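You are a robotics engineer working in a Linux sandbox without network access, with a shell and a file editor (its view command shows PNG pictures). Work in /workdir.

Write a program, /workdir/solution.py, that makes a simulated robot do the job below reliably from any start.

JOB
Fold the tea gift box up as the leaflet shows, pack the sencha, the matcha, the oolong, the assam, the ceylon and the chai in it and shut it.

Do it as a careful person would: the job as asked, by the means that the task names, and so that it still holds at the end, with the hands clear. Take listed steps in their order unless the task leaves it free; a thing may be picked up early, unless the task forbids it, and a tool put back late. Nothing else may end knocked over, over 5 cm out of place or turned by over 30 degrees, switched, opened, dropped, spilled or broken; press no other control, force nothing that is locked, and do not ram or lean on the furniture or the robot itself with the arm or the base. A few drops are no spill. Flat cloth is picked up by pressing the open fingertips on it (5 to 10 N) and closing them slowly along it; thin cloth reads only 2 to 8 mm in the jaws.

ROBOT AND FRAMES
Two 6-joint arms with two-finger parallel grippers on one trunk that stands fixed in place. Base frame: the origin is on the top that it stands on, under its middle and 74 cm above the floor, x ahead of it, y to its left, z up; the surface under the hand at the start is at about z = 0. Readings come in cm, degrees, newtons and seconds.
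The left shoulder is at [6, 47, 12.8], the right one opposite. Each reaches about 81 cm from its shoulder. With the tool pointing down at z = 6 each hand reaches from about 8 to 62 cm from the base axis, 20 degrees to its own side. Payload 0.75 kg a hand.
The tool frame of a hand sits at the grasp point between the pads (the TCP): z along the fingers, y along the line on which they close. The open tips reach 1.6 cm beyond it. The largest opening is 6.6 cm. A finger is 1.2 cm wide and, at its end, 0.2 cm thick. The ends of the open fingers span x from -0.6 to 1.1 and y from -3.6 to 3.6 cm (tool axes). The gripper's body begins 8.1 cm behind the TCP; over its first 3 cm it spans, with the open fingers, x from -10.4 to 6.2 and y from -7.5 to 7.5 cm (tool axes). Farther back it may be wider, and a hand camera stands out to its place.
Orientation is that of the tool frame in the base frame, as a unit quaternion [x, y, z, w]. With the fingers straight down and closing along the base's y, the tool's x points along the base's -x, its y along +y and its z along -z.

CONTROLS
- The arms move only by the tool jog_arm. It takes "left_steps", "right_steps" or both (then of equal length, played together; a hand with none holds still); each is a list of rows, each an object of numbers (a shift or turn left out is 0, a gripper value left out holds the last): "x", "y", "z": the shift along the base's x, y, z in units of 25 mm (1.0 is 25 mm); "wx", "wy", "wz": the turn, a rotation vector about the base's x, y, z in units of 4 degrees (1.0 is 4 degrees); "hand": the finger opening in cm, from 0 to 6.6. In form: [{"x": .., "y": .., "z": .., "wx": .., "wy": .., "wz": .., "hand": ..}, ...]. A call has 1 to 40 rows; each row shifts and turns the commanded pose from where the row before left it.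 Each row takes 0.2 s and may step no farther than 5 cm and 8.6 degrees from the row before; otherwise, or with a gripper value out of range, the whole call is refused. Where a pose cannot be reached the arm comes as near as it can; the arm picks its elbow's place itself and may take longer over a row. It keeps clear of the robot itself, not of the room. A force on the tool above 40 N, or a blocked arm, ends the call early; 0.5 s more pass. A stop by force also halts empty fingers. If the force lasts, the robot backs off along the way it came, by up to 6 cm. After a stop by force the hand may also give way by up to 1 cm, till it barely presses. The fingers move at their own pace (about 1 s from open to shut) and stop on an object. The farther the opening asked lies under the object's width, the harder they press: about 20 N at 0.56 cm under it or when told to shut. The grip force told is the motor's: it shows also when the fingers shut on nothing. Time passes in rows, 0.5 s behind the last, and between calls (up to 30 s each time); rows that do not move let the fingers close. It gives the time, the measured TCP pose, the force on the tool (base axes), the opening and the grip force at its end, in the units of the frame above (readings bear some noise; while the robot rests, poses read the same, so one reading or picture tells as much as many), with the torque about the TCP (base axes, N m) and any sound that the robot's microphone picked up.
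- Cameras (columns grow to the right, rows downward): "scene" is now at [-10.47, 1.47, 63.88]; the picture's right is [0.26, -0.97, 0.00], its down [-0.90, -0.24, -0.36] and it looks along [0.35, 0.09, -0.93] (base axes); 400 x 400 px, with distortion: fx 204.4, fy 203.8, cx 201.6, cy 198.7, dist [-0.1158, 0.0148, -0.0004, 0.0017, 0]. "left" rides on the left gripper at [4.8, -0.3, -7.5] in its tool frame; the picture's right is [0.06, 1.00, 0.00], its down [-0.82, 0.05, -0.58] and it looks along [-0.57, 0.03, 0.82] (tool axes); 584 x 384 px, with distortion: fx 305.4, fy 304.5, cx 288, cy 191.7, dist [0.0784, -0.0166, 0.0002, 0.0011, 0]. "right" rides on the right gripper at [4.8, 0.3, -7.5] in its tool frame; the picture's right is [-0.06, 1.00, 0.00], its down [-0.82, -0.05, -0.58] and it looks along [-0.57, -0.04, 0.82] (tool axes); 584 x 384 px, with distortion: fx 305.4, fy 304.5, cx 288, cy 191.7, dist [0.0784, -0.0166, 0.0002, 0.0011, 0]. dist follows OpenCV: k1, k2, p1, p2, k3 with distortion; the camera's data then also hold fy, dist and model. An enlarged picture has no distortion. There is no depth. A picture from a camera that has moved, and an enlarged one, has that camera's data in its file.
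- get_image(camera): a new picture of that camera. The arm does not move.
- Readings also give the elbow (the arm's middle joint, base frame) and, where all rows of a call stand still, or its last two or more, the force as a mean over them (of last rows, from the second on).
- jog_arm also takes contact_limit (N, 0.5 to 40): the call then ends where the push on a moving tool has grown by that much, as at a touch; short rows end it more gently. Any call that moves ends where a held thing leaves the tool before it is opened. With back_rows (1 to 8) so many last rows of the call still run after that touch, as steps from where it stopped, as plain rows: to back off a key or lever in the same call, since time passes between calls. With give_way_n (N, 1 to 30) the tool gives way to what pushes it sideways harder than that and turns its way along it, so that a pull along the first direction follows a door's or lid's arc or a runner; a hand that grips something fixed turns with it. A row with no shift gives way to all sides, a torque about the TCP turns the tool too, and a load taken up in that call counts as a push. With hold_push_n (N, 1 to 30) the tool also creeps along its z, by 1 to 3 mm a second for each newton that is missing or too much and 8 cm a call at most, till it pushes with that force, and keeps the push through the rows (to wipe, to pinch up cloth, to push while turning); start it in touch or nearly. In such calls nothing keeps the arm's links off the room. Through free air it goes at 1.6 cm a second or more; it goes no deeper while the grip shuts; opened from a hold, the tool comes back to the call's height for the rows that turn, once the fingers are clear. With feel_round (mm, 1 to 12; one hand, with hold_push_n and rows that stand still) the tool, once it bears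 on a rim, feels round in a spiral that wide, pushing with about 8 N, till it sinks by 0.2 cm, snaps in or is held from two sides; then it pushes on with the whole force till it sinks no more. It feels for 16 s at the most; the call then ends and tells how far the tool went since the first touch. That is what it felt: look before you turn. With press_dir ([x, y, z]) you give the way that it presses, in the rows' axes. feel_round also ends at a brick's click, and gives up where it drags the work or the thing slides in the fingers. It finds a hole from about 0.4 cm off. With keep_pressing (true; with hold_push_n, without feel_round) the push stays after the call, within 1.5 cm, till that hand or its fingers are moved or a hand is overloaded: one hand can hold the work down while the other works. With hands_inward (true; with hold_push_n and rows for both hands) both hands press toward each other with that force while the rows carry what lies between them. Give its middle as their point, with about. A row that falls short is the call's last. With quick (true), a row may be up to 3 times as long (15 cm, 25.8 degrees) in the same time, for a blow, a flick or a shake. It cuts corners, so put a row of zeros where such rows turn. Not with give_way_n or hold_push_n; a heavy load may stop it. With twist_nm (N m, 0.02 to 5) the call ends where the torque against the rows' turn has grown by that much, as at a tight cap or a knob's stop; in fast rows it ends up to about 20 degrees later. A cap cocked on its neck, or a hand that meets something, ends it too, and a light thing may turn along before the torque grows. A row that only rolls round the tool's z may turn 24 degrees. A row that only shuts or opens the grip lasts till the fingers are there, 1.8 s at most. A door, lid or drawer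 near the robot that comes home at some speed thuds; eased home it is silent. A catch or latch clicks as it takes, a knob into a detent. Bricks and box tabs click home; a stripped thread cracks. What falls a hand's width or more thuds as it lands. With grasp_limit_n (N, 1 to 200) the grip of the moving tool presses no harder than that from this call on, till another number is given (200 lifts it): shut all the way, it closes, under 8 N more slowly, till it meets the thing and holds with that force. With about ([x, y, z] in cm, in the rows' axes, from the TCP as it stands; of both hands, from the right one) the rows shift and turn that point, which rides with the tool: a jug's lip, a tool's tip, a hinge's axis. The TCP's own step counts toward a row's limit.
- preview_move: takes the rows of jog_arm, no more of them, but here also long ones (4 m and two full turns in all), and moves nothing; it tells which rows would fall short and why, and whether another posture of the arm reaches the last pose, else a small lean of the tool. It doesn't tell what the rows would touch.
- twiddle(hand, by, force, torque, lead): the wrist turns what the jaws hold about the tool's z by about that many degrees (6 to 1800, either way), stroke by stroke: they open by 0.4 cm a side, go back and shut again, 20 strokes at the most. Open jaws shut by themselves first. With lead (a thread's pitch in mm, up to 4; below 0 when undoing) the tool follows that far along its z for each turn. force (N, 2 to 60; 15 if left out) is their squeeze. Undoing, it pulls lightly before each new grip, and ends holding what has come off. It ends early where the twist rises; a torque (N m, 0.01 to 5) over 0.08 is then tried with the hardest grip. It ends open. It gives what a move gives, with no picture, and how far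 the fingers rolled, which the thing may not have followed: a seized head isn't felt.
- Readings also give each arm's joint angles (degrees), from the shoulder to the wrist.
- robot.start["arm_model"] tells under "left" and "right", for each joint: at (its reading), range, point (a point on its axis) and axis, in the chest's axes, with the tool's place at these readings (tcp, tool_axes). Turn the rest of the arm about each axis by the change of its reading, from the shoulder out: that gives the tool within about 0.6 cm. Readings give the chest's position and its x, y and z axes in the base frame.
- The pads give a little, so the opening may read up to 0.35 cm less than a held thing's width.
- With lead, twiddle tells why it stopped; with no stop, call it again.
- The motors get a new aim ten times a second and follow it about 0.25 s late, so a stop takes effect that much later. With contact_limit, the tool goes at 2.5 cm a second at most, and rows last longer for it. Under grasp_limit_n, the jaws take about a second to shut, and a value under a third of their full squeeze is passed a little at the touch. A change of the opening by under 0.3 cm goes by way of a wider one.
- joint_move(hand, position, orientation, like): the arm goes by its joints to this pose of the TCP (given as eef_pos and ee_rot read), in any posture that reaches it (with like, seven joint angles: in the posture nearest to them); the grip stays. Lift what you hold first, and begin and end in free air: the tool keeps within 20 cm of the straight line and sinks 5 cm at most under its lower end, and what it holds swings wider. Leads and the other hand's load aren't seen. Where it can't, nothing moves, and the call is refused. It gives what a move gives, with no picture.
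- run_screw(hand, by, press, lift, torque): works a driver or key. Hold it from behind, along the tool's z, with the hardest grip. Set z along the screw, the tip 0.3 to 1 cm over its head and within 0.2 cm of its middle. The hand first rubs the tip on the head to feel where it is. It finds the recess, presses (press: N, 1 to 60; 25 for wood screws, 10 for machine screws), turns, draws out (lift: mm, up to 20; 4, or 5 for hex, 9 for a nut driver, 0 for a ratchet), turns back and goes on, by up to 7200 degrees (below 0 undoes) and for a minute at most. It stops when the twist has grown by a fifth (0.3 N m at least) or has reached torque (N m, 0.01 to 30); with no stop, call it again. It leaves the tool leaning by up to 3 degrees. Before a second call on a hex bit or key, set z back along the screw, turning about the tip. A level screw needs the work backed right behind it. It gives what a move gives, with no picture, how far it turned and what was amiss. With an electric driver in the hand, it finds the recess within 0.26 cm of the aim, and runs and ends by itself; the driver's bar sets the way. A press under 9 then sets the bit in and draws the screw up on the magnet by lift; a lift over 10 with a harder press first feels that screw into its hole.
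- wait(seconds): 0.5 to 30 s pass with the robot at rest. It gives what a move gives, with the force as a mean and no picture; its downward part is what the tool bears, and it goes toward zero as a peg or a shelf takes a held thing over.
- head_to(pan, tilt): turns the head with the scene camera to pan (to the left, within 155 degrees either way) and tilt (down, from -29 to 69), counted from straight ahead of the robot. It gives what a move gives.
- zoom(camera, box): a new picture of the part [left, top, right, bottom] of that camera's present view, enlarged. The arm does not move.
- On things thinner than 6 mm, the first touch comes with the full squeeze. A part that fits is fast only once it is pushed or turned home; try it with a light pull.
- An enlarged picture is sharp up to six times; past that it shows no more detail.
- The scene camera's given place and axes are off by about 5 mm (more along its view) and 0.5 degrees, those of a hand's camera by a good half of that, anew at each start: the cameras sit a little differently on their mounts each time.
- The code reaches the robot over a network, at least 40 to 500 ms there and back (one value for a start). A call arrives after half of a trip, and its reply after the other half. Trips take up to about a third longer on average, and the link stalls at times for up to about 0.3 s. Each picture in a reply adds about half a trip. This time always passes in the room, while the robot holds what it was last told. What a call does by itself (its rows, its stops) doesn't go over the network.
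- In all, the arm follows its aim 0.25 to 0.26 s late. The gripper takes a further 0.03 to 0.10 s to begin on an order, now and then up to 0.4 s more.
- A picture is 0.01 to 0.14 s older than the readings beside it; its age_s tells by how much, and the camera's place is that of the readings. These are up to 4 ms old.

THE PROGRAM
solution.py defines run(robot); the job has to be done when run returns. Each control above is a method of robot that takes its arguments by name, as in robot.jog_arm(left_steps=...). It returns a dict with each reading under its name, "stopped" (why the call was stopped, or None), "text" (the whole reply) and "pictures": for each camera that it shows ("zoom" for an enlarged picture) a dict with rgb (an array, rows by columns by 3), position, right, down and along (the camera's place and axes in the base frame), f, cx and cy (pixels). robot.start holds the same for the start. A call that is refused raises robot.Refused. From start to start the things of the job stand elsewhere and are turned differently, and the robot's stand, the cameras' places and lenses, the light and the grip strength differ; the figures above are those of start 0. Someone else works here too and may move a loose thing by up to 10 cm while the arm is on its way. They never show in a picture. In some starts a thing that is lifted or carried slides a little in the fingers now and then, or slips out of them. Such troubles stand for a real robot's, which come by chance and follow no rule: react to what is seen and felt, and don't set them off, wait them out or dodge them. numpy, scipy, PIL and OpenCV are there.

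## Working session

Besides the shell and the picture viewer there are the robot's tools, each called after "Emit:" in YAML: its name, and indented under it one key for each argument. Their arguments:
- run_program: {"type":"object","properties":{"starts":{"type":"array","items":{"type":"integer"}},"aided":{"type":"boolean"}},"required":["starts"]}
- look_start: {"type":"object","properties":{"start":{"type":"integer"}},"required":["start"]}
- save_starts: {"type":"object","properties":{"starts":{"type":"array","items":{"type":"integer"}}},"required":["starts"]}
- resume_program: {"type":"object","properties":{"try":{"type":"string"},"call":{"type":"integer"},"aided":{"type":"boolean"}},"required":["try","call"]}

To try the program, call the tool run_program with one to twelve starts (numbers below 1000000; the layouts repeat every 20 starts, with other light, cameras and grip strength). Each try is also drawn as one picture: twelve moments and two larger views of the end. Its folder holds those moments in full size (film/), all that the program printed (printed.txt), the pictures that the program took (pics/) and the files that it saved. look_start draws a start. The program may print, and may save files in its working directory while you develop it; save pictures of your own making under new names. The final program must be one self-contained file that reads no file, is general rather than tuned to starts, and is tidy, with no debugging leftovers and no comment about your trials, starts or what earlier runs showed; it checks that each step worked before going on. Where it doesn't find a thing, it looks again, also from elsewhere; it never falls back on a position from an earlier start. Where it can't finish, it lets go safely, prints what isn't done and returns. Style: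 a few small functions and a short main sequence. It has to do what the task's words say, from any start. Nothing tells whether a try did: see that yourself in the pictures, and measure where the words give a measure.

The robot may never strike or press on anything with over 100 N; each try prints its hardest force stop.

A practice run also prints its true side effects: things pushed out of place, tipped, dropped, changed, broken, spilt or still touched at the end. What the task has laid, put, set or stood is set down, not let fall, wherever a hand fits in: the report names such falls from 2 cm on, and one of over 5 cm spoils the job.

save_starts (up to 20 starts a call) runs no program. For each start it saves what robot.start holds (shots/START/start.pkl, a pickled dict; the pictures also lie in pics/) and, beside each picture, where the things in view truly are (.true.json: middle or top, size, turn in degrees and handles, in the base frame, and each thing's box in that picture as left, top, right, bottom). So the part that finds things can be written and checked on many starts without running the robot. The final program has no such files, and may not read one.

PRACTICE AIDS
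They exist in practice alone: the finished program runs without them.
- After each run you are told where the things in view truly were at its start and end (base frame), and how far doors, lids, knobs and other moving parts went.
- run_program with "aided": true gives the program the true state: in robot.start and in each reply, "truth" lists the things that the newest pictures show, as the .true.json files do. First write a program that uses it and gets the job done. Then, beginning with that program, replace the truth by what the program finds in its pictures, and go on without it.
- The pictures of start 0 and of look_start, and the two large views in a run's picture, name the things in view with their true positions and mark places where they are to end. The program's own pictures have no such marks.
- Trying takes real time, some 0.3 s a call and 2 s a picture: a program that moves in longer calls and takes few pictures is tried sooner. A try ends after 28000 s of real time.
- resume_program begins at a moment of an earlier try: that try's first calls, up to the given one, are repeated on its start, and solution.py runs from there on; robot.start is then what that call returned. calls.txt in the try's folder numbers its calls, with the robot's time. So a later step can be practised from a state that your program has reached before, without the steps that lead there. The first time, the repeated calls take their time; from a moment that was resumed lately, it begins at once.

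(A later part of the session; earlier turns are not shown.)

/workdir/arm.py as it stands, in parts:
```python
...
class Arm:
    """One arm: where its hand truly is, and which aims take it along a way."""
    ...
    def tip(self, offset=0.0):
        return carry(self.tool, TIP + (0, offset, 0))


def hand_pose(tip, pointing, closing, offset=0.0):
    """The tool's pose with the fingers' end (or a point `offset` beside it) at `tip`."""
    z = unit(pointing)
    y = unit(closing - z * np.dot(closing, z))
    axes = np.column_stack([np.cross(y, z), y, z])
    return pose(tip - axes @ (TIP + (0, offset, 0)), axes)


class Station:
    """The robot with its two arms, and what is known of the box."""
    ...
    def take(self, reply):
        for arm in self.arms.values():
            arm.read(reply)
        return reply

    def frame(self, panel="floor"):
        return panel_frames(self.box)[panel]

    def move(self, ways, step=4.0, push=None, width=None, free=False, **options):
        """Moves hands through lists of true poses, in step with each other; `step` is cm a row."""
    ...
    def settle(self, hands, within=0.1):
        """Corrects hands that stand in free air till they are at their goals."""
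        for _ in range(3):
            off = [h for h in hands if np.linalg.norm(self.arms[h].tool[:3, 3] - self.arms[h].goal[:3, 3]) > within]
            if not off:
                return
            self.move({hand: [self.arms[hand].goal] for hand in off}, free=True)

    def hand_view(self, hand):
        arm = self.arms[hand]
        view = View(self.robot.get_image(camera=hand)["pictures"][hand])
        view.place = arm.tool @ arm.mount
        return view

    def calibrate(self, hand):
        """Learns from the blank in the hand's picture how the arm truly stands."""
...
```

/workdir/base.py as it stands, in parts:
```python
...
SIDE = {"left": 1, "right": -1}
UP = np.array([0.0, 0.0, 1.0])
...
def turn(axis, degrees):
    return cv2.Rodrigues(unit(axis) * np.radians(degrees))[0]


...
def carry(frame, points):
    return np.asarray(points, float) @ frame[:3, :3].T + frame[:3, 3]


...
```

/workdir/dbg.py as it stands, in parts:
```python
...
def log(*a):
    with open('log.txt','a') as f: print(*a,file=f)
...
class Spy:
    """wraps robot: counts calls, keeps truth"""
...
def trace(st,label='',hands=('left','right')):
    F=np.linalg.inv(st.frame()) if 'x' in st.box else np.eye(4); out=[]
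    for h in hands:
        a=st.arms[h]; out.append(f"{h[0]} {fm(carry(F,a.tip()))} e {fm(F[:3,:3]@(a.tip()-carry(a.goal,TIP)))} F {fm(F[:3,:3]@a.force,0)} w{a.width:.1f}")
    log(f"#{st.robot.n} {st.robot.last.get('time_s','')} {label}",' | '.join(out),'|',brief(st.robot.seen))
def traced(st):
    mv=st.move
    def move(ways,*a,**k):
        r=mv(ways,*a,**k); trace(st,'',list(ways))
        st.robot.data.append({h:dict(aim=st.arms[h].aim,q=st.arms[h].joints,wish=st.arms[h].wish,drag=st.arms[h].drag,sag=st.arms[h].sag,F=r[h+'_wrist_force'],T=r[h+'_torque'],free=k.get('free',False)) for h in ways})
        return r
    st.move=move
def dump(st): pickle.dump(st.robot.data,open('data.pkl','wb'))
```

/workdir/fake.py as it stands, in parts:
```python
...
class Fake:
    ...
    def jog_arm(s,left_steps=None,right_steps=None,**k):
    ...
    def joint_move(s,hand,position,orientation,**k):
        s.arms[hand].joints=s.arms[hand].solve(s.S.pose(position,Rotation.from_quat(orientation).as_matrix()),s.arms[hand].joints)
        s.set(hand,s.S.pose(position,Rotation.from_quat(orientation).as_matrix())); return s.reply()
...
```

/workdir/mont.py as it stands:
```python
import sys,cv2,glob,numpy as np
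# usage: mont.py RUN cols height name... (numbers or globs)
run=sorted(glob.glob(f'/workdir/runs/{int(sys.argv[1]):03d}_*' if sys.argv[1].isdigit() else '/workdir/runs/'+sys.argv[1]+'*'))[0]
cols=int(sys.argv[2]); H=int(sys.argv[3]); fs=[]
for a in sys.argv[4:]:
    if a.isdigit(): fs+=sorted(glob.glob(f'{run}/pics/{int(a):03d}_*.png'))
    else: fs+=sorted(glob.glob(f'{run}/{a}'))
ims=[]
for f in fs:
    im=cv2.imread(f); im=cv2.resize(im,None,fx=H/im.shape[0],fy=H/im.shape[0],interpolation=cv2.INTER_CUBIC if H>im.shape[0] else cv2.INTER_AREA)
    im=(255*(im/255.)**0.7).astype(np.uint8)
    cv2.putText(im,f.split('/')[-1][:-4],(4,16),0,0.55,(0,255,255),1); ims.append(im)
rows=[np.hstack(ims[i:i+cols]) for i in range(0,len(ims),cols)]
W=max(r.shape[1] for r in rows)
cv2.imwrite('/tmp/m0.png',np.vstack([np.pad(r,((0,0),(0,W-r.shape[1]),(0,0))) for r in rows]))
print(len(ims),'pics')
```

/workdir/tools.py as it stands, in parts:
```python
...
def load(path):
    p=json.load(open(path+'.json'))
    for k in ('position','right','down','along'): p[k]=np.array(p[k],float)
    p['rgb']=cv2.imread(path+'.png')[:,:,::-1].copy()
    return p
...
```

```bash
cd /workdir && cat runs/010_start1/log.txt; ls runs/010_start1/pics; python3 mont.py 10 2 384 'pics/01[4-9]*.png' 'pics/02*.png'
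```

```text
[ 4.72 -0.27 -7.27] [ 4.61  0.06 -7.63]
left [ 0.14  0.07 -0.37  0.93  0.4  -0.04]
right [-0.19 -0.5  -0.75 -1.52  0.28 -0.1 ]
#3 5.8  l -0.05,12.30,9.43 e -0.05,0.30,-0.57 F 1,-1,3 w6.6 | r -0.15,-12.06,9.36 e -0.15,-0.06,-0.64 F -1,-5,-0 w6.6 | x=16.7 y=9.0 yaw=3
left (np.int64(133), np.int64(131)) [-0.16  0.51  0.15 -0.17  0.27  0.13  0.14 -0.13 -0.03] [ 0.   -0.   -0.    0.03  0.02  0.  ]
right (np.int64(131), np.int64(136)) [ 0.1   0.16 -0.26 -1.65  0.91 -0.72  0.1   0.3   0.05] [-0.    0.   -0.01 -0.09 -0.02  0.02]
#6 11.5  l -4.12,11.09,5.89 e -0.12,0.09,-0.11 F 2,-4,1 w6.6 | r -4.09,-11.24,5.35 e -0.09,-0.24,-0.65 F 2,7,-1 w6.6 | x=16.7 y=9.0 yaw=3
left (np.int64(278), np.int64(284)) [-0.45  0.38  0.26  0.01  0.03 -0.27  0.12 -0.14 -0.06] [ 0.03 -0.02  0.01 -0.18 -0.03 -0.01]
right (np.int64(245), np.int64(280)) [ 0.56  0.22 -0.63 -1.74  1.45 -0.36  0.28  0.24  0.02] [-0.05  0.01 -0.01 -0.01  0.33  0.27]
#9 17.2  l -0.09,10.92,3.85 e -0.09,-0.08,-0.15 F -3,4,-0 w6.6 | r 0.02,-10.98,3.73 e 0.02,0.02,-0.27 F -2,-6,0 w6.6 | x=16.7 y=9.0 yaw=3
left (np.int64(124), np.int64(126)) [-0.58  0.51  0.22  0.16 -0.06 -0.35  0.09 -0.1  -0.01] [ 0.05 -0.03  0.03 -0.15  0.05  0.25]
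right (np.int64(124), np.int64(131)) [ 0.52  0.18 -0.55 -1.75  1.33 -0.4   0.23  0.24  0.03] [-0.06 -0.    0.    0.1   0.24  0.25]
#12 23.1  l 0.12,9.62,2.08 e 0.12,-0.03,-0.05 F -2,3,2 w6.6 | r -0.03,-3.06,1.39 e -0.03,-0.06,-0.11 F -1,-7,2 w0.0 | x=16.7 y=9.0 yaw=3
#13 24.5  l -0.05,9.69,2.08 e -0.05,0.04,-0.04 F -0,-3,-4 w6.6 | x=16.7 y=9.0 yaw=3
(np.int64(96), np.int64(102)) [ 0.03  0.02  0.04 -0.05  0.05  0.05]
#15 27.4  l -0.18,10.01,1.03 e -0.18,0.41,-0.10 F -1,6,19 w6.6 | r -0.17,-3.31,0.41 e -0.17,-0.31,0.11 F -3,-7,36 w0.0 | x=16.7 y=9.0 yaw=3 front=1
#16 28.5  l 0.07,9.36,1.10 e 0.07,-0.04,-0.03 F -6,25,5 w6.6 | x=16.7 y=9.0 yaw=3 front=1
#17 29.9  l 0.09,9.34,1.54 e 0.09,-0.04,-0.07 F 1,14,-6 w6.6 | x=16.7 y=9.0 yaw=3 LS=6 front=1
#18 31.4  l 0.03,8.06,3.00 e 0.03,-1.25,0.87 F -0,0,-4 w6.6 | x=16.7 y=9.0 yaw=3
#19 33.0  l 0.06,8.19,3.30 e 0.06,-0.95,0.58 F 0,0,-5 w6.6 | x=16.7 y=9.0 yaw=3
#20 34.8  l -0.10,8.13,3.73 e -0.10,-0.69,0.33 F 0,0,-5 w6.6 | x=16.7 y=9.0 yaw=3
#21 36.8  l -0.20,7.94,4.21 e -0.20,-0.19,-0.09 F 0,1,-4 w6.6 | x=16.7 y=9.0 yaw=3
#23 39.2  l -0.02,9.68,5.36 e -0.02,0.39,-0.11 F 2,-5,-1 w6.6 | x=16.7 y=9.0 yaw=3
#24 42.2  l -0.02,9.68,5.36 e -0.02,0.39,-0.11 F 2,-5,-1 w6.6 | r -0.16,-3.28,0.42 e -0.16,-0.28,0.12 F -1,-5,30 w0.0 | x=16.7 y=9.0 yaw=3
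000_left.json
000_left.png
000_right.json
000_right.png
000_scene.json
000_scene.png
005_left.json
005_left.png
006_right.json
006_right.png
009_left.json
009_left.png
010_right.json
010_right.png
013_left.json
013_left.png
014_right.json
014_right.png
018_left.json
018_left.png
028_left.json
028_left.png
032_left.json
032_left.png
3 pics
```

View /tmp/m0.png

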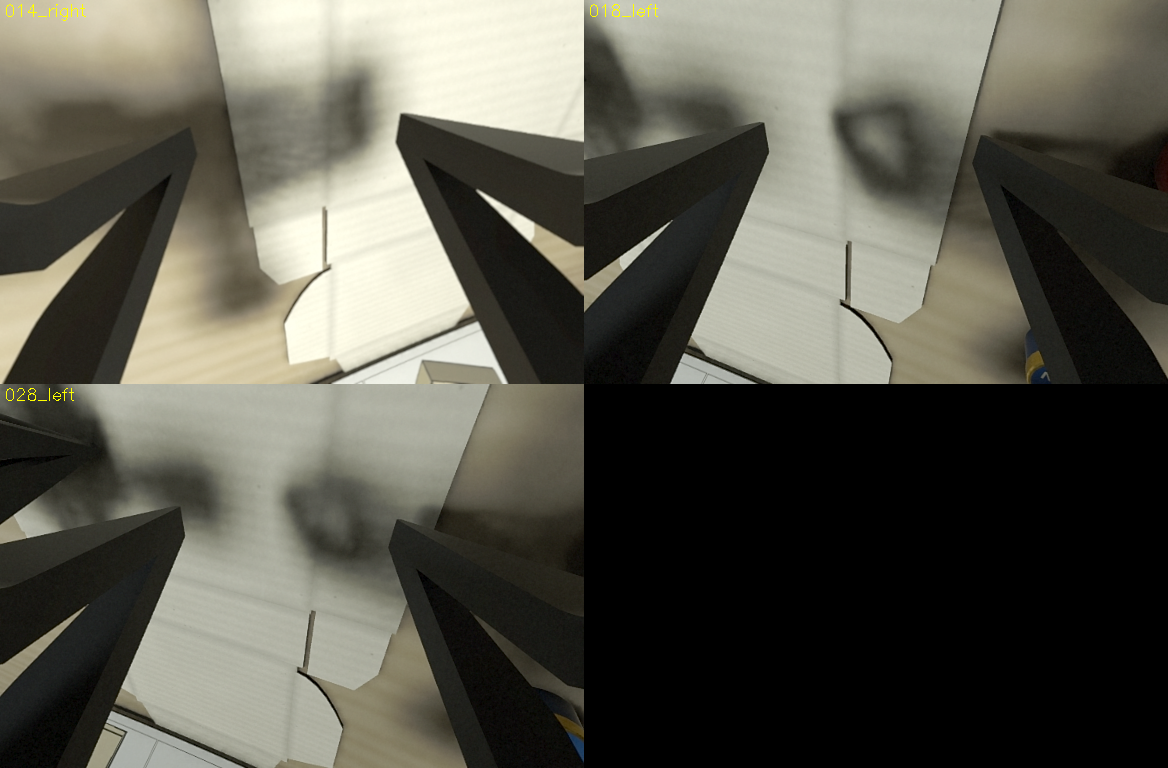

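View /workdir/runs/010_start1/film.png

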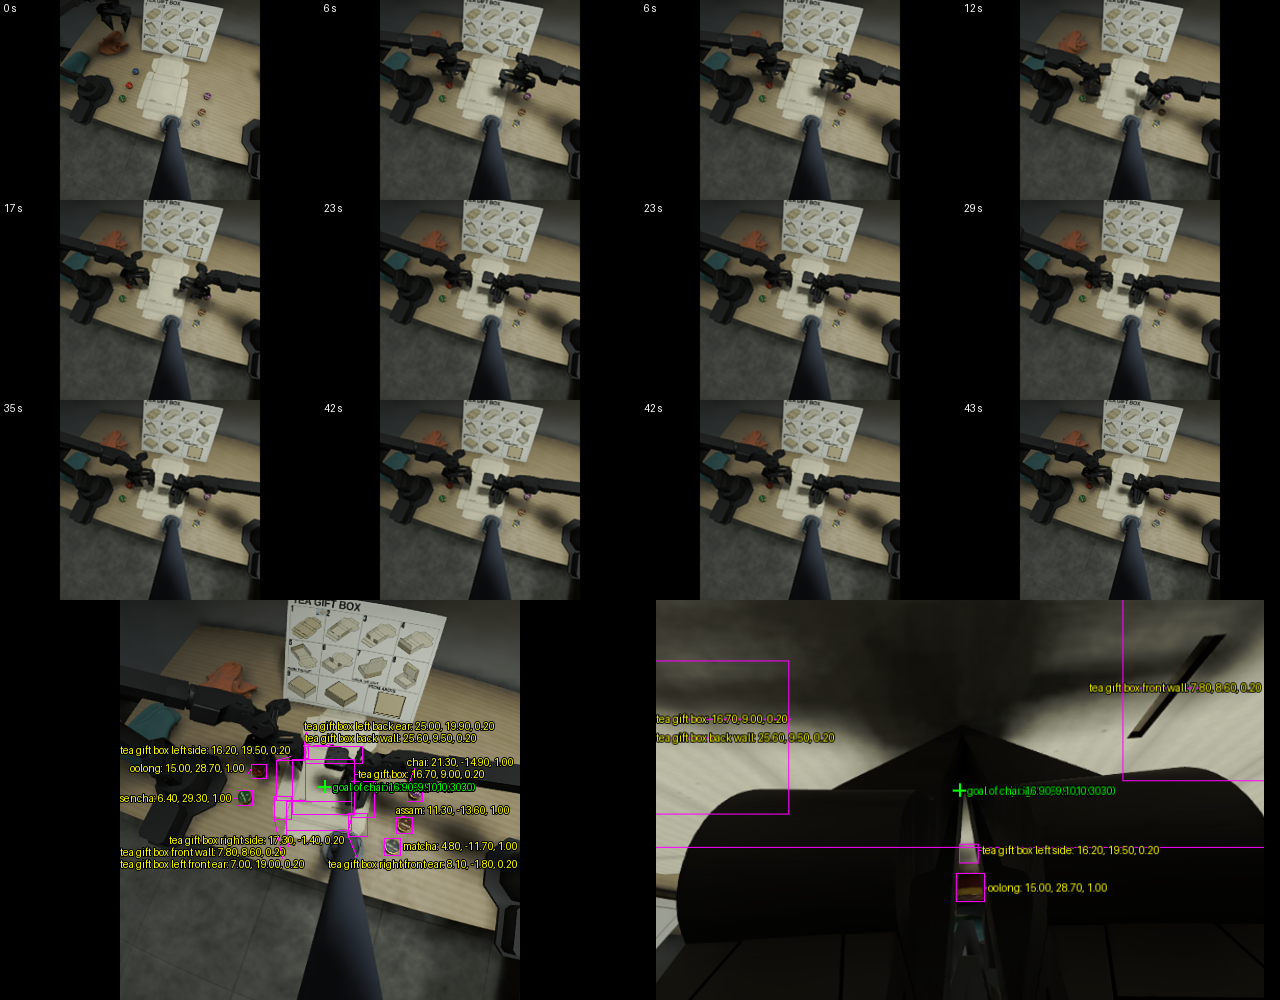

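```bash
cd /workdir && cat >> dbg.py <<'EOF'
SNAPS={}
def snap(st):
    SNAPS[st.robot.n]=pickle.dumps(({k:v for k,v in st.__dict__.items() if k not in('robot','arms') and not callable(v)},{h:a.__dict__ for h,a in st.arms.items()},st.robot.true))
def begin(robot):
    robot=Spy(robot)
    if STATE is None:
        st=Station(robot)
    else:
        import base64
        d,arms,true=pickle.loads(base64.b64decode(STATE[1])); robot.n=STATE[0]; robot.true=true
        st=Station.__new__(Station); st.__dict__.update(d); st.robot=robot; st.arms={}
        for h,a in arms.items(): st.arms[h]=Arm.__new__(Arm); st.arms[h].__dict__.update(a)
    traced(st)
    for name in ('move','calibrate','hand_view'):
        def wrap(f):
            def g(*a,**k):
                r=f(*a,**k); snap(st); return r
            return g
        setattr(st,name,wrap(getattr(st,name)))
    return st
def run(robot):
    st=begin(robot)
    try: main(st)
    finally: dump(st); pickle.dump(SNAPS,open('snaps.pkl','wb'))
STATE=None
EOF
cat > mk.sh <<'EOF'
#!/bin/bash
# mk.sh [-r RUN CALL] exp.py... : build solution.py from the library and an experiment (optionally with a resumed state)
cd /workdir
if [ "$1" = "-r" ]; then R=$2; C=$3; shift 3; fi
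cat base.py vis.py arm.py dbg.py "$@" > solution.py
if [ -n "$R" ]; then python3 - <<PY >> solution.py
import pickle,base64,glob
d=pickle.load(open(glob.glob('/workdir/runs/$R*/snaps.pkl')[0],'rb'))
print('STATE=',repr(($C,base64.b64encode(d[$C]).decode())))
PY
fi
EOF
cat > e6.py <<'EOF'
def main(st):
    robot=st.robot; st.box.update(robot.true); L,R=st.arms['left'],st.arms['right']
    def P(s,x,y,z,tilt,yaw=0,off=0.):
        A=turn([1,0,0],-s*tilt)@turn(UP,s*yaw)
        return st.frame()@hand_pose(np.array([x,s*y,z]),A@-UP,A@[0,1,0],s*off)
    if STATE is None:
        for h,a in st.arms.items():
            T=P(a.side,0,14,14,10)
            q=Rotation.from_matrix(T[:3,:3]).as_quat()
            st.take(robot.joint_move(hand=h,position=T[:3,3].tolist(),orientation=q.tolist()))
            a.aim=a.goal=T; a.drag[:]=0
        for p in ((-4,11,6,20,-70),(0,11,4,20,0)):
            st.move({'left':[P(1,*p)],'right':[P(-1,*p)]},free=True)
            for h in SIDE: st.calibrate(h)
        st.move({'left':[P(1,0,12.75,1,20,0,3.3)],'right':[P(-1,0,3,1.5,30,-90)]},width={'right':0},free=True)
        st.settle(['left'])
        st.move({'left':[P(1,0,12.7,0,20,0,3.3)],'right':[P(-1,0,3,.3,30,-90)]},step=.4,push={'left':-1*UP,'right':-8*UP})
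        st.move({'left':[P(1,0,12.5,0,20,0,3.3)]},push={'left':st.frame()[:3,:3]@[0,-12,-1]})
    B=st.frame()[:3,:3]
    def edge(th,r=4.35): t=np.radians(th); return P(1,0,8.15+r*np.cos(t),.07+r*np.sin(t),20,0,3.3)
    rows=[]
    for th in (10,25,40,55,70,80):
        t=np.radians(th); rows+=L.rows([edge(th)],B@[0,-np.cos(t),-np.sin(t)]*14,None)
    st.take(robot.jog_arm(left_steps=rows)); trace(st)
    st.hand_view('left')
    st.move({'left':[edge(60,7)]},step=1)
    robot.wait(seconds=2); trace(st)
    st.hand_view('left')
EOF
./mk.sh e6.py && python3 fake.py 1
```

```text
time 17.6
```

Emit:
run_program:
  starts: [1]
  aided: true

```text
start 1: the program ran to its end; ended at 32 s after 17 calls; force stops 0; side effects: tea box is still touched; picture: runs/011_start1/film.png
truly, at the start (base frame, cm): tea gift box middle [16.7, 9.0, 0.2], turned -87.0 degrees; sencha middle [6.4, 29.3, 1.0], turned -135.0 degrees; tea gift box inside top [16.9, 9.0, 0.3], turned -87.0 degrees; matcha middle [4.8, -11.7, 1.0], turned -106.0 degrees; oolong middle [15.0, 28.7, 1.0], turned -110.0 degrees; assam middle [11.3, -13.6, 1.0], turned -99.0 degrees; ceylon middle [24.8, 28.7, 1.0], turned -88.0 degrees; chai middle [21.3, -14.9, 1.0], turned -101.0 degrees; orange t-shirt middle [41.0, 52.3, 2.2], its own corners (two of the hem, then the upper outer ends) [[38.7, 57.3, 0.3], [41.6, 51.9, 0.2], [34.8, 49.1, 0.1], [52.5, 56.7, 0.2]], the middle of its top edge [44.5, 47.8, 0.2], 22% lying open; tea gift box left lid wing middle [33.8, 19.3, 0.2], turned to 0.0 degrees (shut 90.0, open 0.0); tea gift box left back ear middle [25.0, 19.9, 0.2], turned to 0.0 degrees (shut 90.0, open 0.0); tea gift box left side middle [16.1, 19.4, 0.2], turned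 to -0.0 degrees (shut 90.0, open 0.0); tea gift box lid middle [34.0, 9.9, 0.2], turned to 0.0 degrees (shut 90.0, open 0.0); box leaflet middle [52.8, 10.9, 13.4], turned -87.0 degrees; tea gift box lid flap middle [41.9, 10.4, 0.2], turned to -0.1 degrees (shut 90.0, open 0.0); tea gift box back wall middle [25.6, 9.5, 0.2], turned to 0.0 degrees (shut 90.0, open 0.0)
truly, at the end (base frame, cm): tea gift box middle [16.7, 9.0, 0.2], turned -87.0 degrees; sencha middle [6.4, 29.3, 1.0], turned -135.0 degrees; tea gift box inside top [16.9, 9.1, 0.3], turned -87.0 degrees; matcha middle [4.8, -11.7, 1.0], turned -106.0 degrees; oolong middle [15.0, 28.7, 1.0], turned -110.0 degrees; assam middle [11.3, -13.6, 1.0], turned -99.0 degrees; ceylon middle [24.8, 28.7, 1.0], turned -88.0 degrees; chai middle [21.3, -14.9, 1.0], turned -101.0 degrees; tea gift box right side middle [17.3, -1.4, 0.2], turned to 0.1 degrees (shut 90.0, open 0.0); tea gift box left side middle [16.2, 19.4, 0.2], turned to 0.0 degrees (shut 90.0, open 0.0); tea gift box front wall middle [7.8, 8.6, 0.2], turned to 0.2 degrees (shut 90.0, open 0.0); tea gift box back wall middle [25.6, 9.5, 0.2], turned to 0.1 degrees (shut 90.0, open 0.0); tea gift box right front ear middle [8.1, -1.8, 0.2], turned to 0.0 degrees (shut 90.0, open 0.0); tea gift box wall top middle [5.2, 8.4, 0.2], turned to 0.0 degrees (shut 90.0, open 0.0); tea gift box right back ear middle [26.1, -0.9, 0.2], turned to 0.1 degrees (shut 90.0, open 0.0); tea gift box left back ear middle [25.0, 19.9, 0.2], turned to 0.0 degrees (shut 90.0, open 0.0)
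truly, parts that move: tea gift box left lid wing turns from 90 (shut) to 0 (open) degrees: 0 at the start, 0 to 0 on the way, 0 at the end; tea gift box left back ear turns from 90 (shut) to 0 (open) degrees: 0 at the start, 0 to 0 on the way, 0 at the end; tea gift box left side turns from 90 (shut) to 0 (open) degrees: -0 at the start, -0 to -0 on the way, 0 at the end; tea gift box lid turns from 90 (shut) to 0 (open) degrees: 0 at the start, 0 to 0 on the way, 0 at the end; tea gift box lid flap turns from 90 (shut) to 0 (open) degrees: -0.1 at the start, -0.1 to -0.1 on the way, -0.1 at the end; tea gift box back wall turns from 90 (shut) to 0 (open) degrees: 0 at the start, 0 to 0.1 on the way, 0.1 at the end; tea gift box left front ear turns from 90 (shut) to 0 (open) degrees: -0 at the start, -0 to -0 on the way, -0 at the end; tea gift box front wall turns from 90 (shut) to 0 (open) degrees: -0 at the start, -0 to 0.2 on the way, 0.2 at the end
```

```bash
cd /workdir && cat runs/011*/log.txt
```

```text
#3 7.7  l -4.16,11.40,5.46 e -0.16,0.40,-0.54 F 0,-1,3 w6.6 | r -4.15,-11.43,5.08 e -0.15,-0.43,-0.92 F 1,0,3 w6.6 | x=16.7 y=9.0 yaw=3
#6 13.6  l -0.12,11.20,3.66 e -0.12,0.20,-0.34 F -2,5,0 w6.6 | r -0.04,-11.28,3.53 e -0.04,-0.28,-0.47 F -2,-6,1 w6.6 | x=16.7 y=9.0 yaw=3
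#9 19.7  l 0.12,9.51,2.13 e 0.12,-0.14,0.00 F -2,4,0 w6.6 | r -0.24,-3.01,1.10 e -0.24,-0.01,-0.40 F -1,-7,1 w0.0 | x=16.7 y=9.0 yaw=3
#10 20.9  l 0.06,9.66,2.16 e 0.06,0.01,0.03 F 2,-5,-2 w6.6 | x=16.7 y=9.0 yaw=3
#11 22.5  l -0.06,9.81,1.03 e -0.06,0.21,-0.10 F 1,0,4 w6.6 | r -0.16,-3.14,0.41 e -0.16,-0.14,0.11 F -2,-4,26 w0.0 | x=16.7 y=9.0 yaw=3
#12 23.6  l 0.26,7.81,2.23 e 0.26,-1.59,1.11 F -2,3,0 w6.6 | x=16.7 y=9.0 yaw=3
#13 25.8  l -0.37,6.96,4.44 e -0.37,1.16,-1.04 F -1,4,-2 w6.6 | r -0.15,-3.13,0.41 e -0.15,-0.13,0.11 F -2,-3,23 w0.0 | x=16.7 y=9.0 yaw=3
#15 28.3  l -0.08,8.87,7.17 e -0.08,0.32,-0.09 F 1,-6,-1 w6.6 | x=16.7 y=9.0 yaw=3
#16 31.2  l -0.08,8.87,7.17 e -0.08,0.32,-0.09 F 1,-6,-1 w6.6 | r -0.15,-3.13,0.41 e -0.15,-0.13,0.11 F -1,-2,23 w0.0 | x=16.7 y=9.0 yaw=3
```

```bash
cd /workdir && cat > e7.py <<'EOF'
def main(st):
    robot=st.robot; L,R=st.arms['left'],st.arms['right']
    def P(s,x,y,z,tilt,yaw=0,off=0.):
        A=turn([1,0,0],-s*tilt)@turn(UP,s*yaw)
        return st.frame()@hand_pose(np.array([x,s*y,z]),A@-UP,A@[0,1,0],s*off)
    B=st.frame()[:3,:3]
    st.move({'left':[P(1,0,11.9,0,20,0,3.3)]},step=.3,push={'left':B@[0,0,-1]})
    def edge(th,r=4.35): t=np.radians(th); return P(1,0,8.15+r*np.cos(t),.07+r*np.sin(t),20,0,3.3)
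    rows=[]
    for th in (0,10,25,40,55,70):
        t=np.radians(th); rows+=L.rows([edge(th)],B@[0,-np.cos(t),-np.sin(t)]*16,None)
    st.take(robot.jog_arm(left_steps=rows)); trace(st)
    st.hand_view('left')
    st.move({'left':[edge(60,7)]},step=1)
    robot.wait(seconds=2); trace(st)
    st.hand_view('left')
EOF
./mk.sh -r 011 11 e7.py
```

```text
(no output)
```

Emit:
resume_program:
  try: "runs/011_start1"
  call: 11
  aided: true

```text
start 1: the program ran to its end; ended at 32 s after 6 calls; force stops 0; side effects: tea box is still touched; picture: runs/012_start1/film.png
truly, at the start (base frame, cm): tea gift box middle [16.7, 9.0, 0.2], turned -87.0 degrees; sencha middle [6.4, 29.3, 1.0], turned -135.0 degrees; tea gift box inside top [16.9, 9.0, 0.3], turned -87.0 degrees; matcha middle [4.8, -11.7, 1.0], turned -106.0 degrees; oolong middle [15.0, 28.7, 1.0], turned -110.0 degrees; assam middle [11.3, -13.6, 1.0], turned -99.0 degrees; ceylon middle [24.8, 28.7, 1.0], turned -88.0 degrees; chai middle [21.3, -14.9, 1.0], turned -101.0 degrees; orange t-shirt middle [41.0, 52.3, 2.2], its own corners (two of the hem, then the upper outer ends) [[38.7, 57.3, 0.3], [41.6, 51.9, 0.2], [34.8, 49.1, 0.1], [52.5, 56.7, 0.2]], the middle of its top edge [44.5, 47.8, 0.2], 22% lying open; tea gift box left lid wing middle [33.8, 19.3, 0.2], turned to 0.0 degrees (shut 90.0, open 0.0); tea gift box left back ear middle [25.0, 19.9, 0.2], turned to 0.0 degrees (shut 90.0, open 0.0); tea gift box left side middle [16.1, 19.4, 0.2], turned to -0.0 degrees (shut 90.0, open 0.0); tea gift box lid middle [34.0, 9.9, 0.2], turned to 0.0 degrees (shut 90.0, open 0.0); box leaflet middle [52.8, 10.9, 13.4], turned -87.0 degrees; tea gift box lid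 flap middle [41.9, 10.4, 0.2], turned to -0.1 degrees (shut 90.0, open 0.0); tea gift box back wall middle [25.6, 9.5, 0.2], turned to 0.0 degrees (shut 90.0, open 0.0)
truly, at the end (base frame, cm): tea gift box middle [16.7, 9.0, 0.2], turned -87.0 degrees; sencha middle [6.4, 29.3, 1.0], turned -135.0 degrees; tea gift box inside top [16.9, 9.0, 0.3], turned -87.0 degrees; matcha middle [4.8, -11.7, 1.0], turned -106.0 degrees; oolong middle [15.0, 28.7, 1.0], turned -110.0 degrees; assam middle [11.3, -13.6, 1.0], turned -99.0 degrees; ceylon middle [24.8, 28.7, 1.0], turned -88.0 degrees; chai middle [21.3, -14.9, 1.0], turned -101.0 degrees; tea gift box right side middle [17.3, -1.4, 0.2], turned to 0.1 degrees (shut 90.0, open 0.0); tea gift box left side middle [16.2, 19.4, 0.2], turned to 0.0 degrees (shut 90.0, open 0.0); tea gift box front wall middle [7.8, 8.6, 0.2], turned to 0.2 degrees (shut 90.0, open 0.0); tea gift box back wall middle [25.6, 9.5, 0.2], turned to 0.1 degrees (shut 90.0, open 0.0); tea gift box right front ear middle [8.1, -1.8, 0.2], turned to 0.0 degrees (shut 90.0, open 0.0); tea gift box wall top middle [5.2, 8.4, 0.2], turned to 0.0 degrees (shut 90.0, open 0.0); tea gift box right back ear middle [26.1, -0.9, 0.2], turned to 0.1 degrees (shut 90.0, open 0.0); tea gift box left back ear middle [25.0, 19.9, 0.2], turned to 0.0 degrees (shut 90.0, open 0.0)
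truly, parts that move: tea gift box left lid wing turns from 90 (shut) to 0 (open) degrees: 0 at the start, 0 to 0 on the way, 0 at the end; tea gift box left back ear turns from 90 (shut) to 0 (open) degrees: 0 at the start, 0 to 0 on the way, 0 at the end; tea gift box left side turns from 90 (shut) to 0 (open) degrees: -0 at the start, -0 to -0 on the way, 0 at the end; tea gift box lid turns from 90 (shut) to 0 (open) degrees: 0 at the start, 0 to 0 on the way, 0 at the end; tea gift box lid flap turns from 90 (shut) to 0 (open) degrees: -0.1 at the start, -0.1 to -0.1 on the way, -0.1 at the end; tea gift box back wall turns from 90 (shut) to 0 (open) degrees: 0 at the start, 0 to 0.1 on the way, 0.1 at the end; tea gift box left front ear turns from 90 (shut) to 0 (open) degrees: -0 at the start, -0 to -0 on the way, -0 at the end; tea gift box front wall turns from 90 (shut) to 0 (open) degrees: -0 at the start, -0 to 0.2 on the way, 0.2 at the end
```

```bash
cd /workdir && cat runs/012*/log.txt; cat runs/012*/calls.txt | tail -8
```

```text
#12 24.0  l 0.04,9.26,1.00 e 0.04,0.46,-0.13 F -3,14,11 w6.6 | x=16.7 y=9.0 yaw=3
#13 26.2  l -0.43,7.36,4.39 e -0.43,0.82,-0.90 F -1,4,-1 w6.6 | r -0.16,-3.14,0.40 e -0.16,-0.14,0.10 F -2,-4,24 w0.0 | x=16.7 y=9.0 yaw=3
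#15 28.5  l 0.05,9.00,7.07 e 0.05,0.45,-0.20 F 1,-6,-0 w6.6 | x=16.7 y=9.0 yaw=3
#16 31.4  l 0.05,9.00,7.07 e 0.05,0.45,-0.20 F 1,-6,-0 w6.6 | r -0.15,-3.14,0.40 e -0.15,-0.14,0.10 F -1,-3,24 w0.0 | x=16.7 y=9.0 yaw=3
10 20.9 s jog_arm
11 22.5 s jog_arm
12 24.0 s jog_arm
13 26.2 s jog_arm
14 26.8 s get_image
15 28.5 s jog_arm
16 31.4 s wait
17 31.9 s get_image
```

```bash
cd /workdir && cat > e7.py <<'EOF'
def main(st):
    robot=st.robot; L,R=st.arms['left'],st.arms['right']
    def P(s,x,y,z,tilt,yaw=0,off=0.):
        A=turn([1,0,0],-s*tilt)@turn(UP,s*yaw)
        return st.frame()@hand_pose(np.array([x,s*y,z]),A@-UP,A@[0,1,0],s*off)
    B=st.frame()[:3,:3]
    def edge(th,r=4.35): t=np.radians(th); return P(1,0,8.15+r*np.cos(t),.0+r*np.sin(t),20,0,3.3)
    for k,(ths,F) in enumerate((((0,4,8),12),((0,4,8,12,16),12),((0,4,8),20),((0,8,16),20),((0,10,20,30),24))):
        log('attempt',ths,F)
        if k:
            st.move({'left':[P(1,0,13,2,20,0,3.3),P(1,0,12.8,.6,20,0,3.3),P(1,0,12.7,0,20,0,3.3)]},step=1,push={'left':B@[0,0,-1]})
        st.move({'left':[P(1,0,11.7,0,20,0,3.3)]},step=.4,push={'left':B@[0,0,-1]})
        rows=[]
        for th in ths:
            t=np.radians(th); rows+=L.rows([edge(th)],B@[0,-np.cos(t),-np.sin(t)]*F,None)
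        st.take(robot.jog_arm(left_steps=rows)); trace(st,'',['left'])
        if robot.seen.get('left side',0)>2:
            st.hand_view('left')
            st.take(robot.wait(seconds=1)); trace(st,'',['left'])
EOF
./mk.sh -r 011 11 e7.py
```

```text
(no output)
```

Emit:
resume_program:
  try: "runs/011_start1"
  call: 11
  aided: true

```text
start 1: the program ran to its end; ended at 52 s after 18 calls; force stops 0; side effects: tea box is still touched; picture: runs/013_start1/film.png
truly, at the start (base frame, cm): tea gift box middle [16.7, 9.0, 0.2], turned -87.0 degrees; sencha middle [6.4, 29.3, 1.0], turned -135.0 degrees; tea gift box inside top [16.9, 9.0, 0.3], turned -87.0 degrees; matcha middle [4.8, -11.7, 1.0], turned -106.0 degrees; oolong middle [15.0, 28.7, 1.0], turned -110.0 degrees; assam middle [11.3, -13.6, 1.0], turned -99.0 degrees; ceylon middle [24.8, 28.7, 1.0], turned -88.0 degrees; chai middle [21.3, -14.9, 1.0], turned -101.0 degrees; orange t-shirt middle [41.0, 52.3, 2.2], its own corners (two of the hem, then the upper outer ends) [[38.7, 57.3, 0.3], [41.6, 51.9, 0.2], [34.8, 49.1, 0.1], [52.5, 56.7, 0.2]], the middle of its top edge [44.5, 47.8, 0.2], 22% lying open; tea gift box left lid wing middle [33.8, 19.3, 0.2], turned to 0.0 degrees (shut 90.0, open 0.0); tea gift box left back ear middle [25.0, 19.9, 0.2], turned to 0.0 degrees (shut 90.0, open 0.0); tea gift box left side middle [16.1, 19.4, 0.2], turned to -0.0 degrees (shut 90.0, open 0.0); tea gift box lid middle [34.0, 9.9, 0.2], turned to 0.0 degrees (shut 90.0, open 0.0); box leaflet middle [52.8, 10.9, 13.4], turned -87.0 degrees; tea gift box lid flap middle [41.9, 10.4, 0.2], turned to -0.1 degrees (shut 90.0, open 0.0); tea gift box back wall middle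 [25.6, 9.5, 0.2], turned to 0.0 degrees (shut 90.0, open 0.0)
truly, at the end (base frame, cm): tea gift box middle [17.0, 8.4, 0.2], turned -87.0 degrees; sencha middle [6.4, 29.3, 1.0], turned -135.0 degrees; tea gift box inside top [17.2, 8.4, 0.3], turned -87.0 degrees; matcha middle [4.8, -11.7, 1.0], turned -106.0 degrees; oolong middle [15.0, 28.7, 1.0], turned -110.0 degrees; assam middle [11.3, -13.6, 1.0], turned -99.0 degrees; ceylon middle [24.8, 28.7, 1.0], turned -88.0 degrees; chai middle [21.3, -14.9, 1.0], turned -101.0 degrees; tea gift box left side middle [16.5, 18.8, 0.2], turned to 0.0 degrees (shut 90.0, open 0.0); tea gift box right side middle [17.5, -2.0, 0.2], turned to 0.3 degrees (shut 90.0, open 0.0); tea gift box front wall middle [8.1, 8.0, 0.2], turned to 0.2 degrees (shut 90.0, open 0.0); tea gift box back wall middle [25.9, 8.8, 0.2], turned to 0.2 degrees (shut 90.0, open 0.0); tea gift box left front ear middle [7.4, 18.4, 0.2], turned to 0.0 degrees (shut 90.0, open 0.0); tea gift box left back ear middle [25.4, 19.2, 0.2], turned to 0.4 degrees (shut 90.0, open 0.0); tea gift box right front ear middle [8.3, -2.4, 0.2], turned to 0.1 degrees (shut 90.0, open 0.0); tea gift box wall top middle [5.5, 7.9, 0.2], turned to 0.0 degrees (shut 90.0, open 0.0)
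truly, parts that move: tea gift box left lid wing turns from 90 (shut) to 0 (open) degrees: 0 at the start, 0 to 0 on the way, 0 at the end; tea gift box left back ear turns from 90 (shut) to 0 (open) degrees: 0 at the start, 0 to 0.4 on the way, 0.4 at the end; tea gift box left side turns from 90 (shut) to 0 (open) degrees: -0 at the start, -0 to 9.4 on the way, 0 at the end; tea gift box lid turns from 90 (shut) to 0 (open) degrees: 0 at the start, 0 to 0 on the way, 0 at the end; tea gift box lid flap turns from 90 (shut) to 0 (open) degrees: -0.1 at the start, -0.1 to -0.1 on the way, -0.1 at the end; tea gift box back wall turns from 90 (shut) to 0 (open) degrees: 0 at the start, 0 to 0.2 on the way, 0.2 at the end; tea gift box right side turns from 90 (shut) to 0 (open) degrees: 0.1 at the start, 0.1 to 0.3 on the way, 0.3 at the end; tea gift box front wall turns from 90 (shut) to 0 (open) degrees: 0.2 at the start, 0.2 to 0.2 on the way, 0.2 at the end
```

```bash
cd /workdir && cat runs/013*/log.txt
```

```text
attempt (0, 4, 8) 12
#12 24.0  l -0.03,9.25,0.98 e -0.03,0.65,-0.15 F -4,19,17 w6.6 | x=16.7 y=9.0 yaw=3
#13 25.6  l 0.04,9.28,1.62 e 0.04,-0.07,-0.12 F 1,6,-7 w6.6 | x=16.7 y=9.0 yaw=3 LS=7
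#15 28.2  l 0.03,9.26,1.72 e 0.03,-0.09,-0.02 F 2,6,-5 w6.6 | x=16.7 y=9.0 yaw=3 LS=8
attempt (0, 4, 8, 12, 16) 12
#16 30.2  l -0.05,9.88,1.01 e -0.05,0.28,-0.12 F 1,5,14 w6.6 | x=16.7 y=9.0 yaw=3
#17 31.8  l 0.08,9.28,0.99 e 0.08,0.68,-0.14 F -4,17,14 w6.6 | x=16.7 y=9.0 yaw=3
#18 33.8  l 0.08,8.10,3.06 e 0.08,-1.13,0.73 F -0,0,-5 w6.6 | x=16.7 y=9.0 yaw=3
attempt (0, 4, 8) 20
#19 35.8  l -0.04,9.95,1.00 e -0.04,0.35,-0.13 F 1,2,7 w6.6 | x=16.7 y=9.0 yaw=3
#20 37.3  l 0.09,9.28,0.98 e 0.09,0.68,-0.15 F -3,18,14 w6.6 | x=16.7 y=9.0 yaw=3
#21 38.9  l 0.28,9.09,1.78 e 0.28,-0.27,0.04 F 1,16,-5 w6.6 | x=16.8 y=8.9 yaw=3 LS=9
#23 41.5  l 0.28,9.07,1.83 e 0.28,-0.29,0.10 F 1,17,-4 w6.6 | x=16.8 y=8.8 yaw=3 LS=9
attempt (0, 8, 16) 20
#24 43.5  l -0.06,9.92,1.01 e -0.06,0.32,-0.12 F 0,1,7 w6.6 | x=16.8 y=8.8 yaw=3
#25 45.0  l 0.10,9.37,0.96 e 0.10,0.77,-0.17 F -6,23,20 w6.6 | x=16.8 y=8.9 yaw=3
#26 46.5  l -0.06,7.14,3.58 e -0.06,-2.09,1.25 F 0,0,-4 w6.6 | x=16.8 y=8.8 yaw=3
attempt (0, 10, 20, 30) 24
#27 48.5  l -0.07,9.81,0.99 e -0.07,0.21,-0.14 F 1,4,11 w6.6 | x=16.8 y=8.9 yaw=3
#28 50.1  l 0.14,9.22,0.97 e 0.14,0.62,-0.16 F -4,18,17 w6.6 | x=16.8 y=8.9 yaw=3
#29 51.9  l -0.18,6.98,3.88 e -0.18,-1.84,0.58 F 0,1,-4 w6.6 | x=17.0 y=8.4 yaw=3
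```

```bash
cd /workdir && ls runs/013*/pics runs/013*/film; python3 - <<'EOF'
import cv2,glob,numpy as np
fs=sorted(glob.glob('runs/013*/pics/*left.png'))[-2:]
ims=[]
for f in fs:
    im=cv2.imread(f)[60:260,300:520]; im=cv2.resize(im,None,fx=3,fy=3,interpolation=cv2.INTER_CUBIC); ims.append((255*(im/255.)**.6).astype(np.uint8))
cv2.imwrite('/tmp/m0.png',np.hstack(ims))
EOF
```

```text
runs/013_start1/film:
00_21s.png
01_26s.png
02_26s.png
03_32s.png
04_32s.png
05_37s.png
06_37s.png
07_43s.png
08_43s.png
09_49s.png
10_49s.png
11_52s.png

runs/013_start1/pics:
019_left.json
019_left.png
030_left.json
030_left.png
```

View /tmp/m0.png

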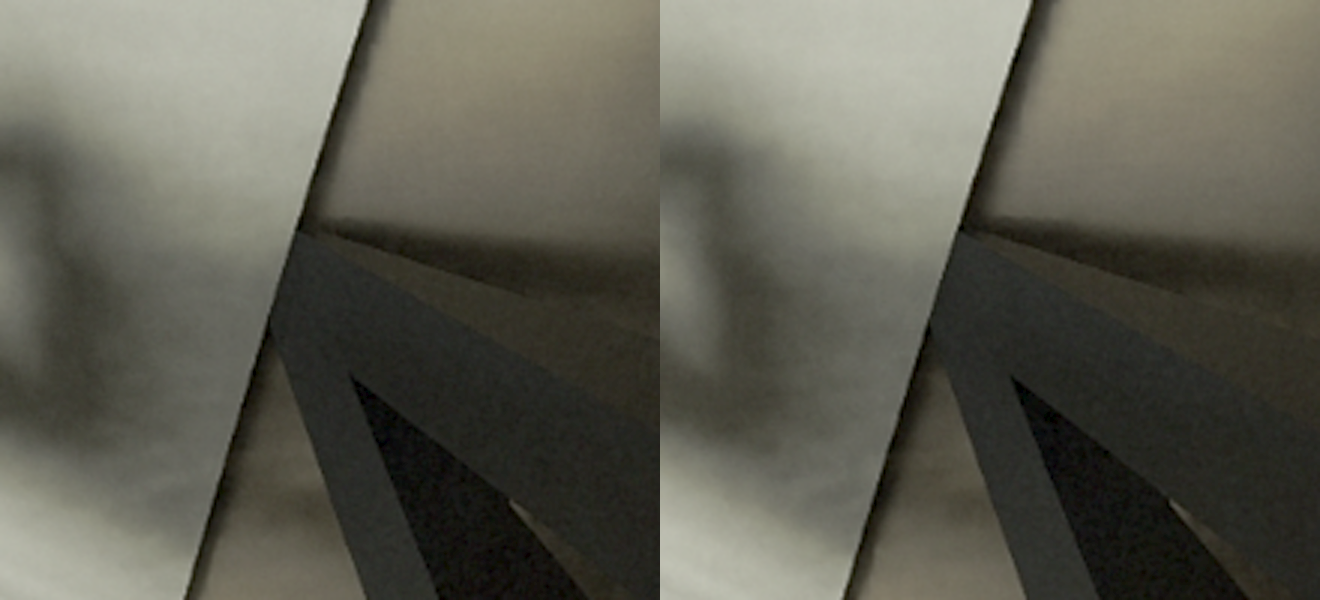

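```bash
cd /workdir && cat > e7.py <<'EOF'
def main(st):
    robot=st.robot; L,R=st.arms['left'],st.arms['right']
    def P(s,x,y,z,tilt,yaw=0,off=0.):
        A=turn([1,0,0],-s*tilt)@turn(UP,s*yaw)
        return st.frame()@hand_pose(np.array([x,s*y,z]),A@-UP,A@[0,1,0],s*off)
    B=st.frame()[:3,:3]
    def edge(th,r=4.35): t=np.radians(th); return P(1,0,8.15+r*np.cos(t),.0+r*np.sin(t),20,0,3.3)
    st.move({'left':[P(1,0,11.7,0,20,0,3.3)],'right':[R.goal]},step=.4,push={'left':B@[0,0,-1],'right':-10*UP})
    F=18
    for th in (2,5,8,10,12,14,16,18,21,24,27,30,35,40,45,50,60):
        t=np.radians(th)
        st.move({'left':[edge(th-1),edge(th)]},push={'left':B@[0,-np.cos(t),-np.sin(t)]*F})
        p=carry(np.linalg.inv(st.frame()),L.tip(3.3)); a=robot.seen.get('left side',0)
        log('   th',th,'LS',a,'r',np.hypot(p[1]-8.15,p[2]+.2-.15).round(2),'off',(4.35*(np.arctan2(p[2]+.2-.15,p[1]-8.15)-np.radians(a))).round(2),robot.last['left_torque'])
        if th>4 and a<1: break
EOF
./mk.sh -r 011 11 e7.py
```

```text
(no output)
```

Emit:
resume_program:
  try: "runs/011_start1"
  call: 11
  aided: true

```text
start 1: the program ran to its end; ended at 34 s after 8 calls; force stops 0; side effects: tea box is still touched; picture: runs/014_start1/film.png
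truly, at the start (base frame, cm): tea gift box middle [16.7, 9.0, 0.2], turned -87.0 degrees; sencha middle [6.4, 29.3, 1.0], turned -135.0 degrees; tea gift box inside top [16.9, 9.0, 0.3], turned -87.0 degrees; matcha middle [4.8, -11.7, 1.0], turned -106.0 degrees; oolong middle [15.0, 28.7, 1.0], turned -110.0 degrees; assam middle [11.3, -13.6, 1.0], turned -99.0 degrees; ceylon middle [24.8, 28.7, 1.0], turned -88.0 degrees; chai middle [21.3, -14.9, 1.0], turned -101.0 degrees; orange t-shirt middle [41.0, 52.3, 2.2], its own corners (two of the hem, then the upper outer ends) [[38.7, 57.3, 0.3], [41.6, 51.9, 0.2], [34.8, 49.1, 0.1], [52.5, 56.7, 0.2]], the middle of its top edge [44.5, 47.8, 0.2], 22% lying open; tea gift box left lid wing middle [33.8, 19.3, 0.2], turned to 0.0 degrees (shut 90.0, open 0.0); tea gift box left back ear middle [25.0, 19.9, 0.2], turned to 0.0 degrees (shut 90.0, open 0.0); tea gift box left side middle [16.1, 19.4, 0.2], turned to -0.0 degrees (shut 90.0, open 0.0); tea gift box lid middle [34.0, 9.9, 0.2], turned to 0.0 degrees (shut 90.0, open 0.0); box leaflet middle [52.8, 10.9, 13.4], turned -87.0 degrees; tea gift box lid flap middle [41.9, 10.4, 0.2], turned to -0.1 degrees (shut 90.0, open 0.0); tea gift box back wall middle [25.6, 9.5, 0.2], turned to 0.0 degrees (shut 90.0, open 0.0)
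truly, at the end (base frame, cm): tea gift box middle [16.8, 8.9, 0.2], turned -87.0 degrees; sencha middle [6.4, 29.3, 1.0], turned -135.0 degrees; tea gift box inside top [16.9, 9.0, 0.3], turned -87.0 degrees; matcha middle [4.8, -11.7, 1.0], turned -106.0 degrees; oolong middle [15.0, 28.7, 1.0], turned -110.0 degrees; assam middle [11.3, -13.6, 1.0], turned -99.0 degrees; ceylon middle [24.8, 28.7, 1.0], turned -88.0 degrees; chai middle [21.3, -14.9, 1.0], turned -101.0 degrees; tea gift box left side middle [16.3, 19.4, 0.2], turned to 0.0 degrees (shut 90.0, open 0.0); tea gift box right side middle [17.3, -1.5, 0.2], turned to 0.1 degrees (shut 90.0, open 0.0); tea gift box front wall middle [7.9, 8.5, 0.2], turned to 0.2 degrees (shut 90.0, open 0.0); tea gift box left back ear middle [25.1, 19.8, 0.2], turned to 0.1 degrees (shut 90.0, open 0.0); tea gift box back wall middle [25.7, 9.4, 0.2], turned to 0.1 degrees (shut 90.0, open 0.0); tea gift box left front ear middle [7.1, 18.9, 0.2], turned to 0.0 degrees (shut 90.0, open 0.0); tea gift box right front ear middle [8.1, -1.9, 0.2], turned to 0.0 degrees (shut 90.0, open 0.0); tea gift box wall top middle [5.3, 8.4, 0.2], turned to 0.0 degrees (shut 90.0, open 0.0)
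truly, parts that move: tea gift box left lid wing turns from 90 (shut) to 0 (open) degrees: 0 at the start, 0 to 0 on the way, 0 at the end; tea gift box left back ear turns from 90 (shut) to 0 (open) degrees: 0 at the start, 0 to 0.1 on the way, 0.1 at the end; tea gift box left side turns from 90 (shut) to 0 (open) degrees: -0 at the start, -0 to 12.1 on the way, 0 at the end; tea gift box lid turns from 90 (shut) to 0 (open) degrees: 0 at the start, 0 to 0 on the way, 0 at the end; tea gift box lid flap turns from 90 (shut) to 0 (open) degrees: -0.1 at the start, -0.1 to -0.1 on the way, -0.1 at the end; tea gift box back wall turns from 90 (shut) to 0 (open) degrees: 0 at the start, 0 to 0.1 on the way, 0.1 at the end; tea gift box right side turns from 90 (shut) to 0 (open) degrees: 0.1 at the start, 0.1 to 0.1 on the way, 0.1 at the end; tea gift box front wall turns from 90 (shut) to 0 (open) degrees: 0.2 at the start, 0.2 to 0.2 on the way, 0.2 at the end
```

```bash
cd /workdir && cat runs/014*/log.txt
```

```text
#12 24.2  l -0.03,9.25,0.98 e -0.03,0.65,-0.15 F -4,19,17 w6.6 | r -0.17,-3.13,0.38 e -0.17,-0.13,0.08 F -5,-14,22 w0.0 | x=16.7 y=9.0 yaw=3
#13 25.6  l 0.15,9.24,1.26 e 0.15,-0.16,-0.02 F -1,18,-5 w6.6 | x=16.7 y=9.0 yaw=3 LS=2
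   th 2 LS 2.5 r 4.18 off -0.02 [0.6, -0.13, -0.17]
#14 27.1  l 0.15,9.20,1.56 e 0.15,-0.18,0.05 F 0,17,-6 w6.6 | x=16.8 y=9.0 yaw=3 LS=6
   th 5 LS 6.1 r 4.17 off 0.01 [0.26, -0.03, -0.04]
#15 28.4  l 0.16,9.17,1.69 e 0.16,-0.19,-0.04 F 0,22,-7 w6.6 | x=16.8 y=9.0 yaw=3 LS=8
   th 8 LS 8.1 r 4.15 off 0.02 [0.44, 0.01, -0.01]
#16 29.8  l 0.13,9.15,1.82 e 0.13,-0.18,-0.06 F 1,19,-6 w6.6 | x=16.8 y=8.9 yaw=3 LS=10
   th 10 LS 9.7 r 4.15 off 0.03 [0.43, -0.14, -0.06]
#17 31.1  l 0.13,9.13,1.94 e 0.13,-0.17,-0.09 F -0,20,-6 w6.6 | x=16.8 y=8.9 yaw=3 LS=11
   th 12 LS 11.1 r 4.16 off 0.04 [0.43, -0.14, -0.08]
#18 32.5  l 0.13,9.10,2.00 e 0.13,-0.17,-0.18 F 0,20,-5 w6.6 | x=16.8 y=8.9 yaw=3 LS=12
   th 14 LS 12.1 r 4.14 off 0.03 [0.44, -0.06, -0.06]
#19 33.9  l -0.03,7.39,3.47 e -0.03,-1.84,1.15 F -0,-0,-4 w6.6 | x=16.8 y=8.9 yaw=3
   th 16 LS 0.0 r 3.16 off 3.36 [-0.07, -0.11, 0.0]
```

```bash
cd /workdir && python3 - <<'EOF'
import cv2,glob,numpy as np
fs=['runs/010_start1/pics/018_left.png']+sorted(glob.glob('runs/013*/pics/*left.png'))[-2:]
ims=[]
for f in fs:
    im=cv2.imread(f)[120:190,370:440]; im=cv2.resize(im,None,fx=6,fy=6,interpolation=cv2.INTER_CUBIC); im=(255*(im/255.)**.5).astype(np.uint8)
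    for k in range(0,420,60): cv2.line(im,(k,0),(k,419),(0,255,255),1); cv2.line(im,(0,k),(419,k),(0,255,255),1)
    ims.append(im)
cv2.imwrite('/tmp/m0.png',np.hstack(ims))
EOF
```

```text
(no output)
```

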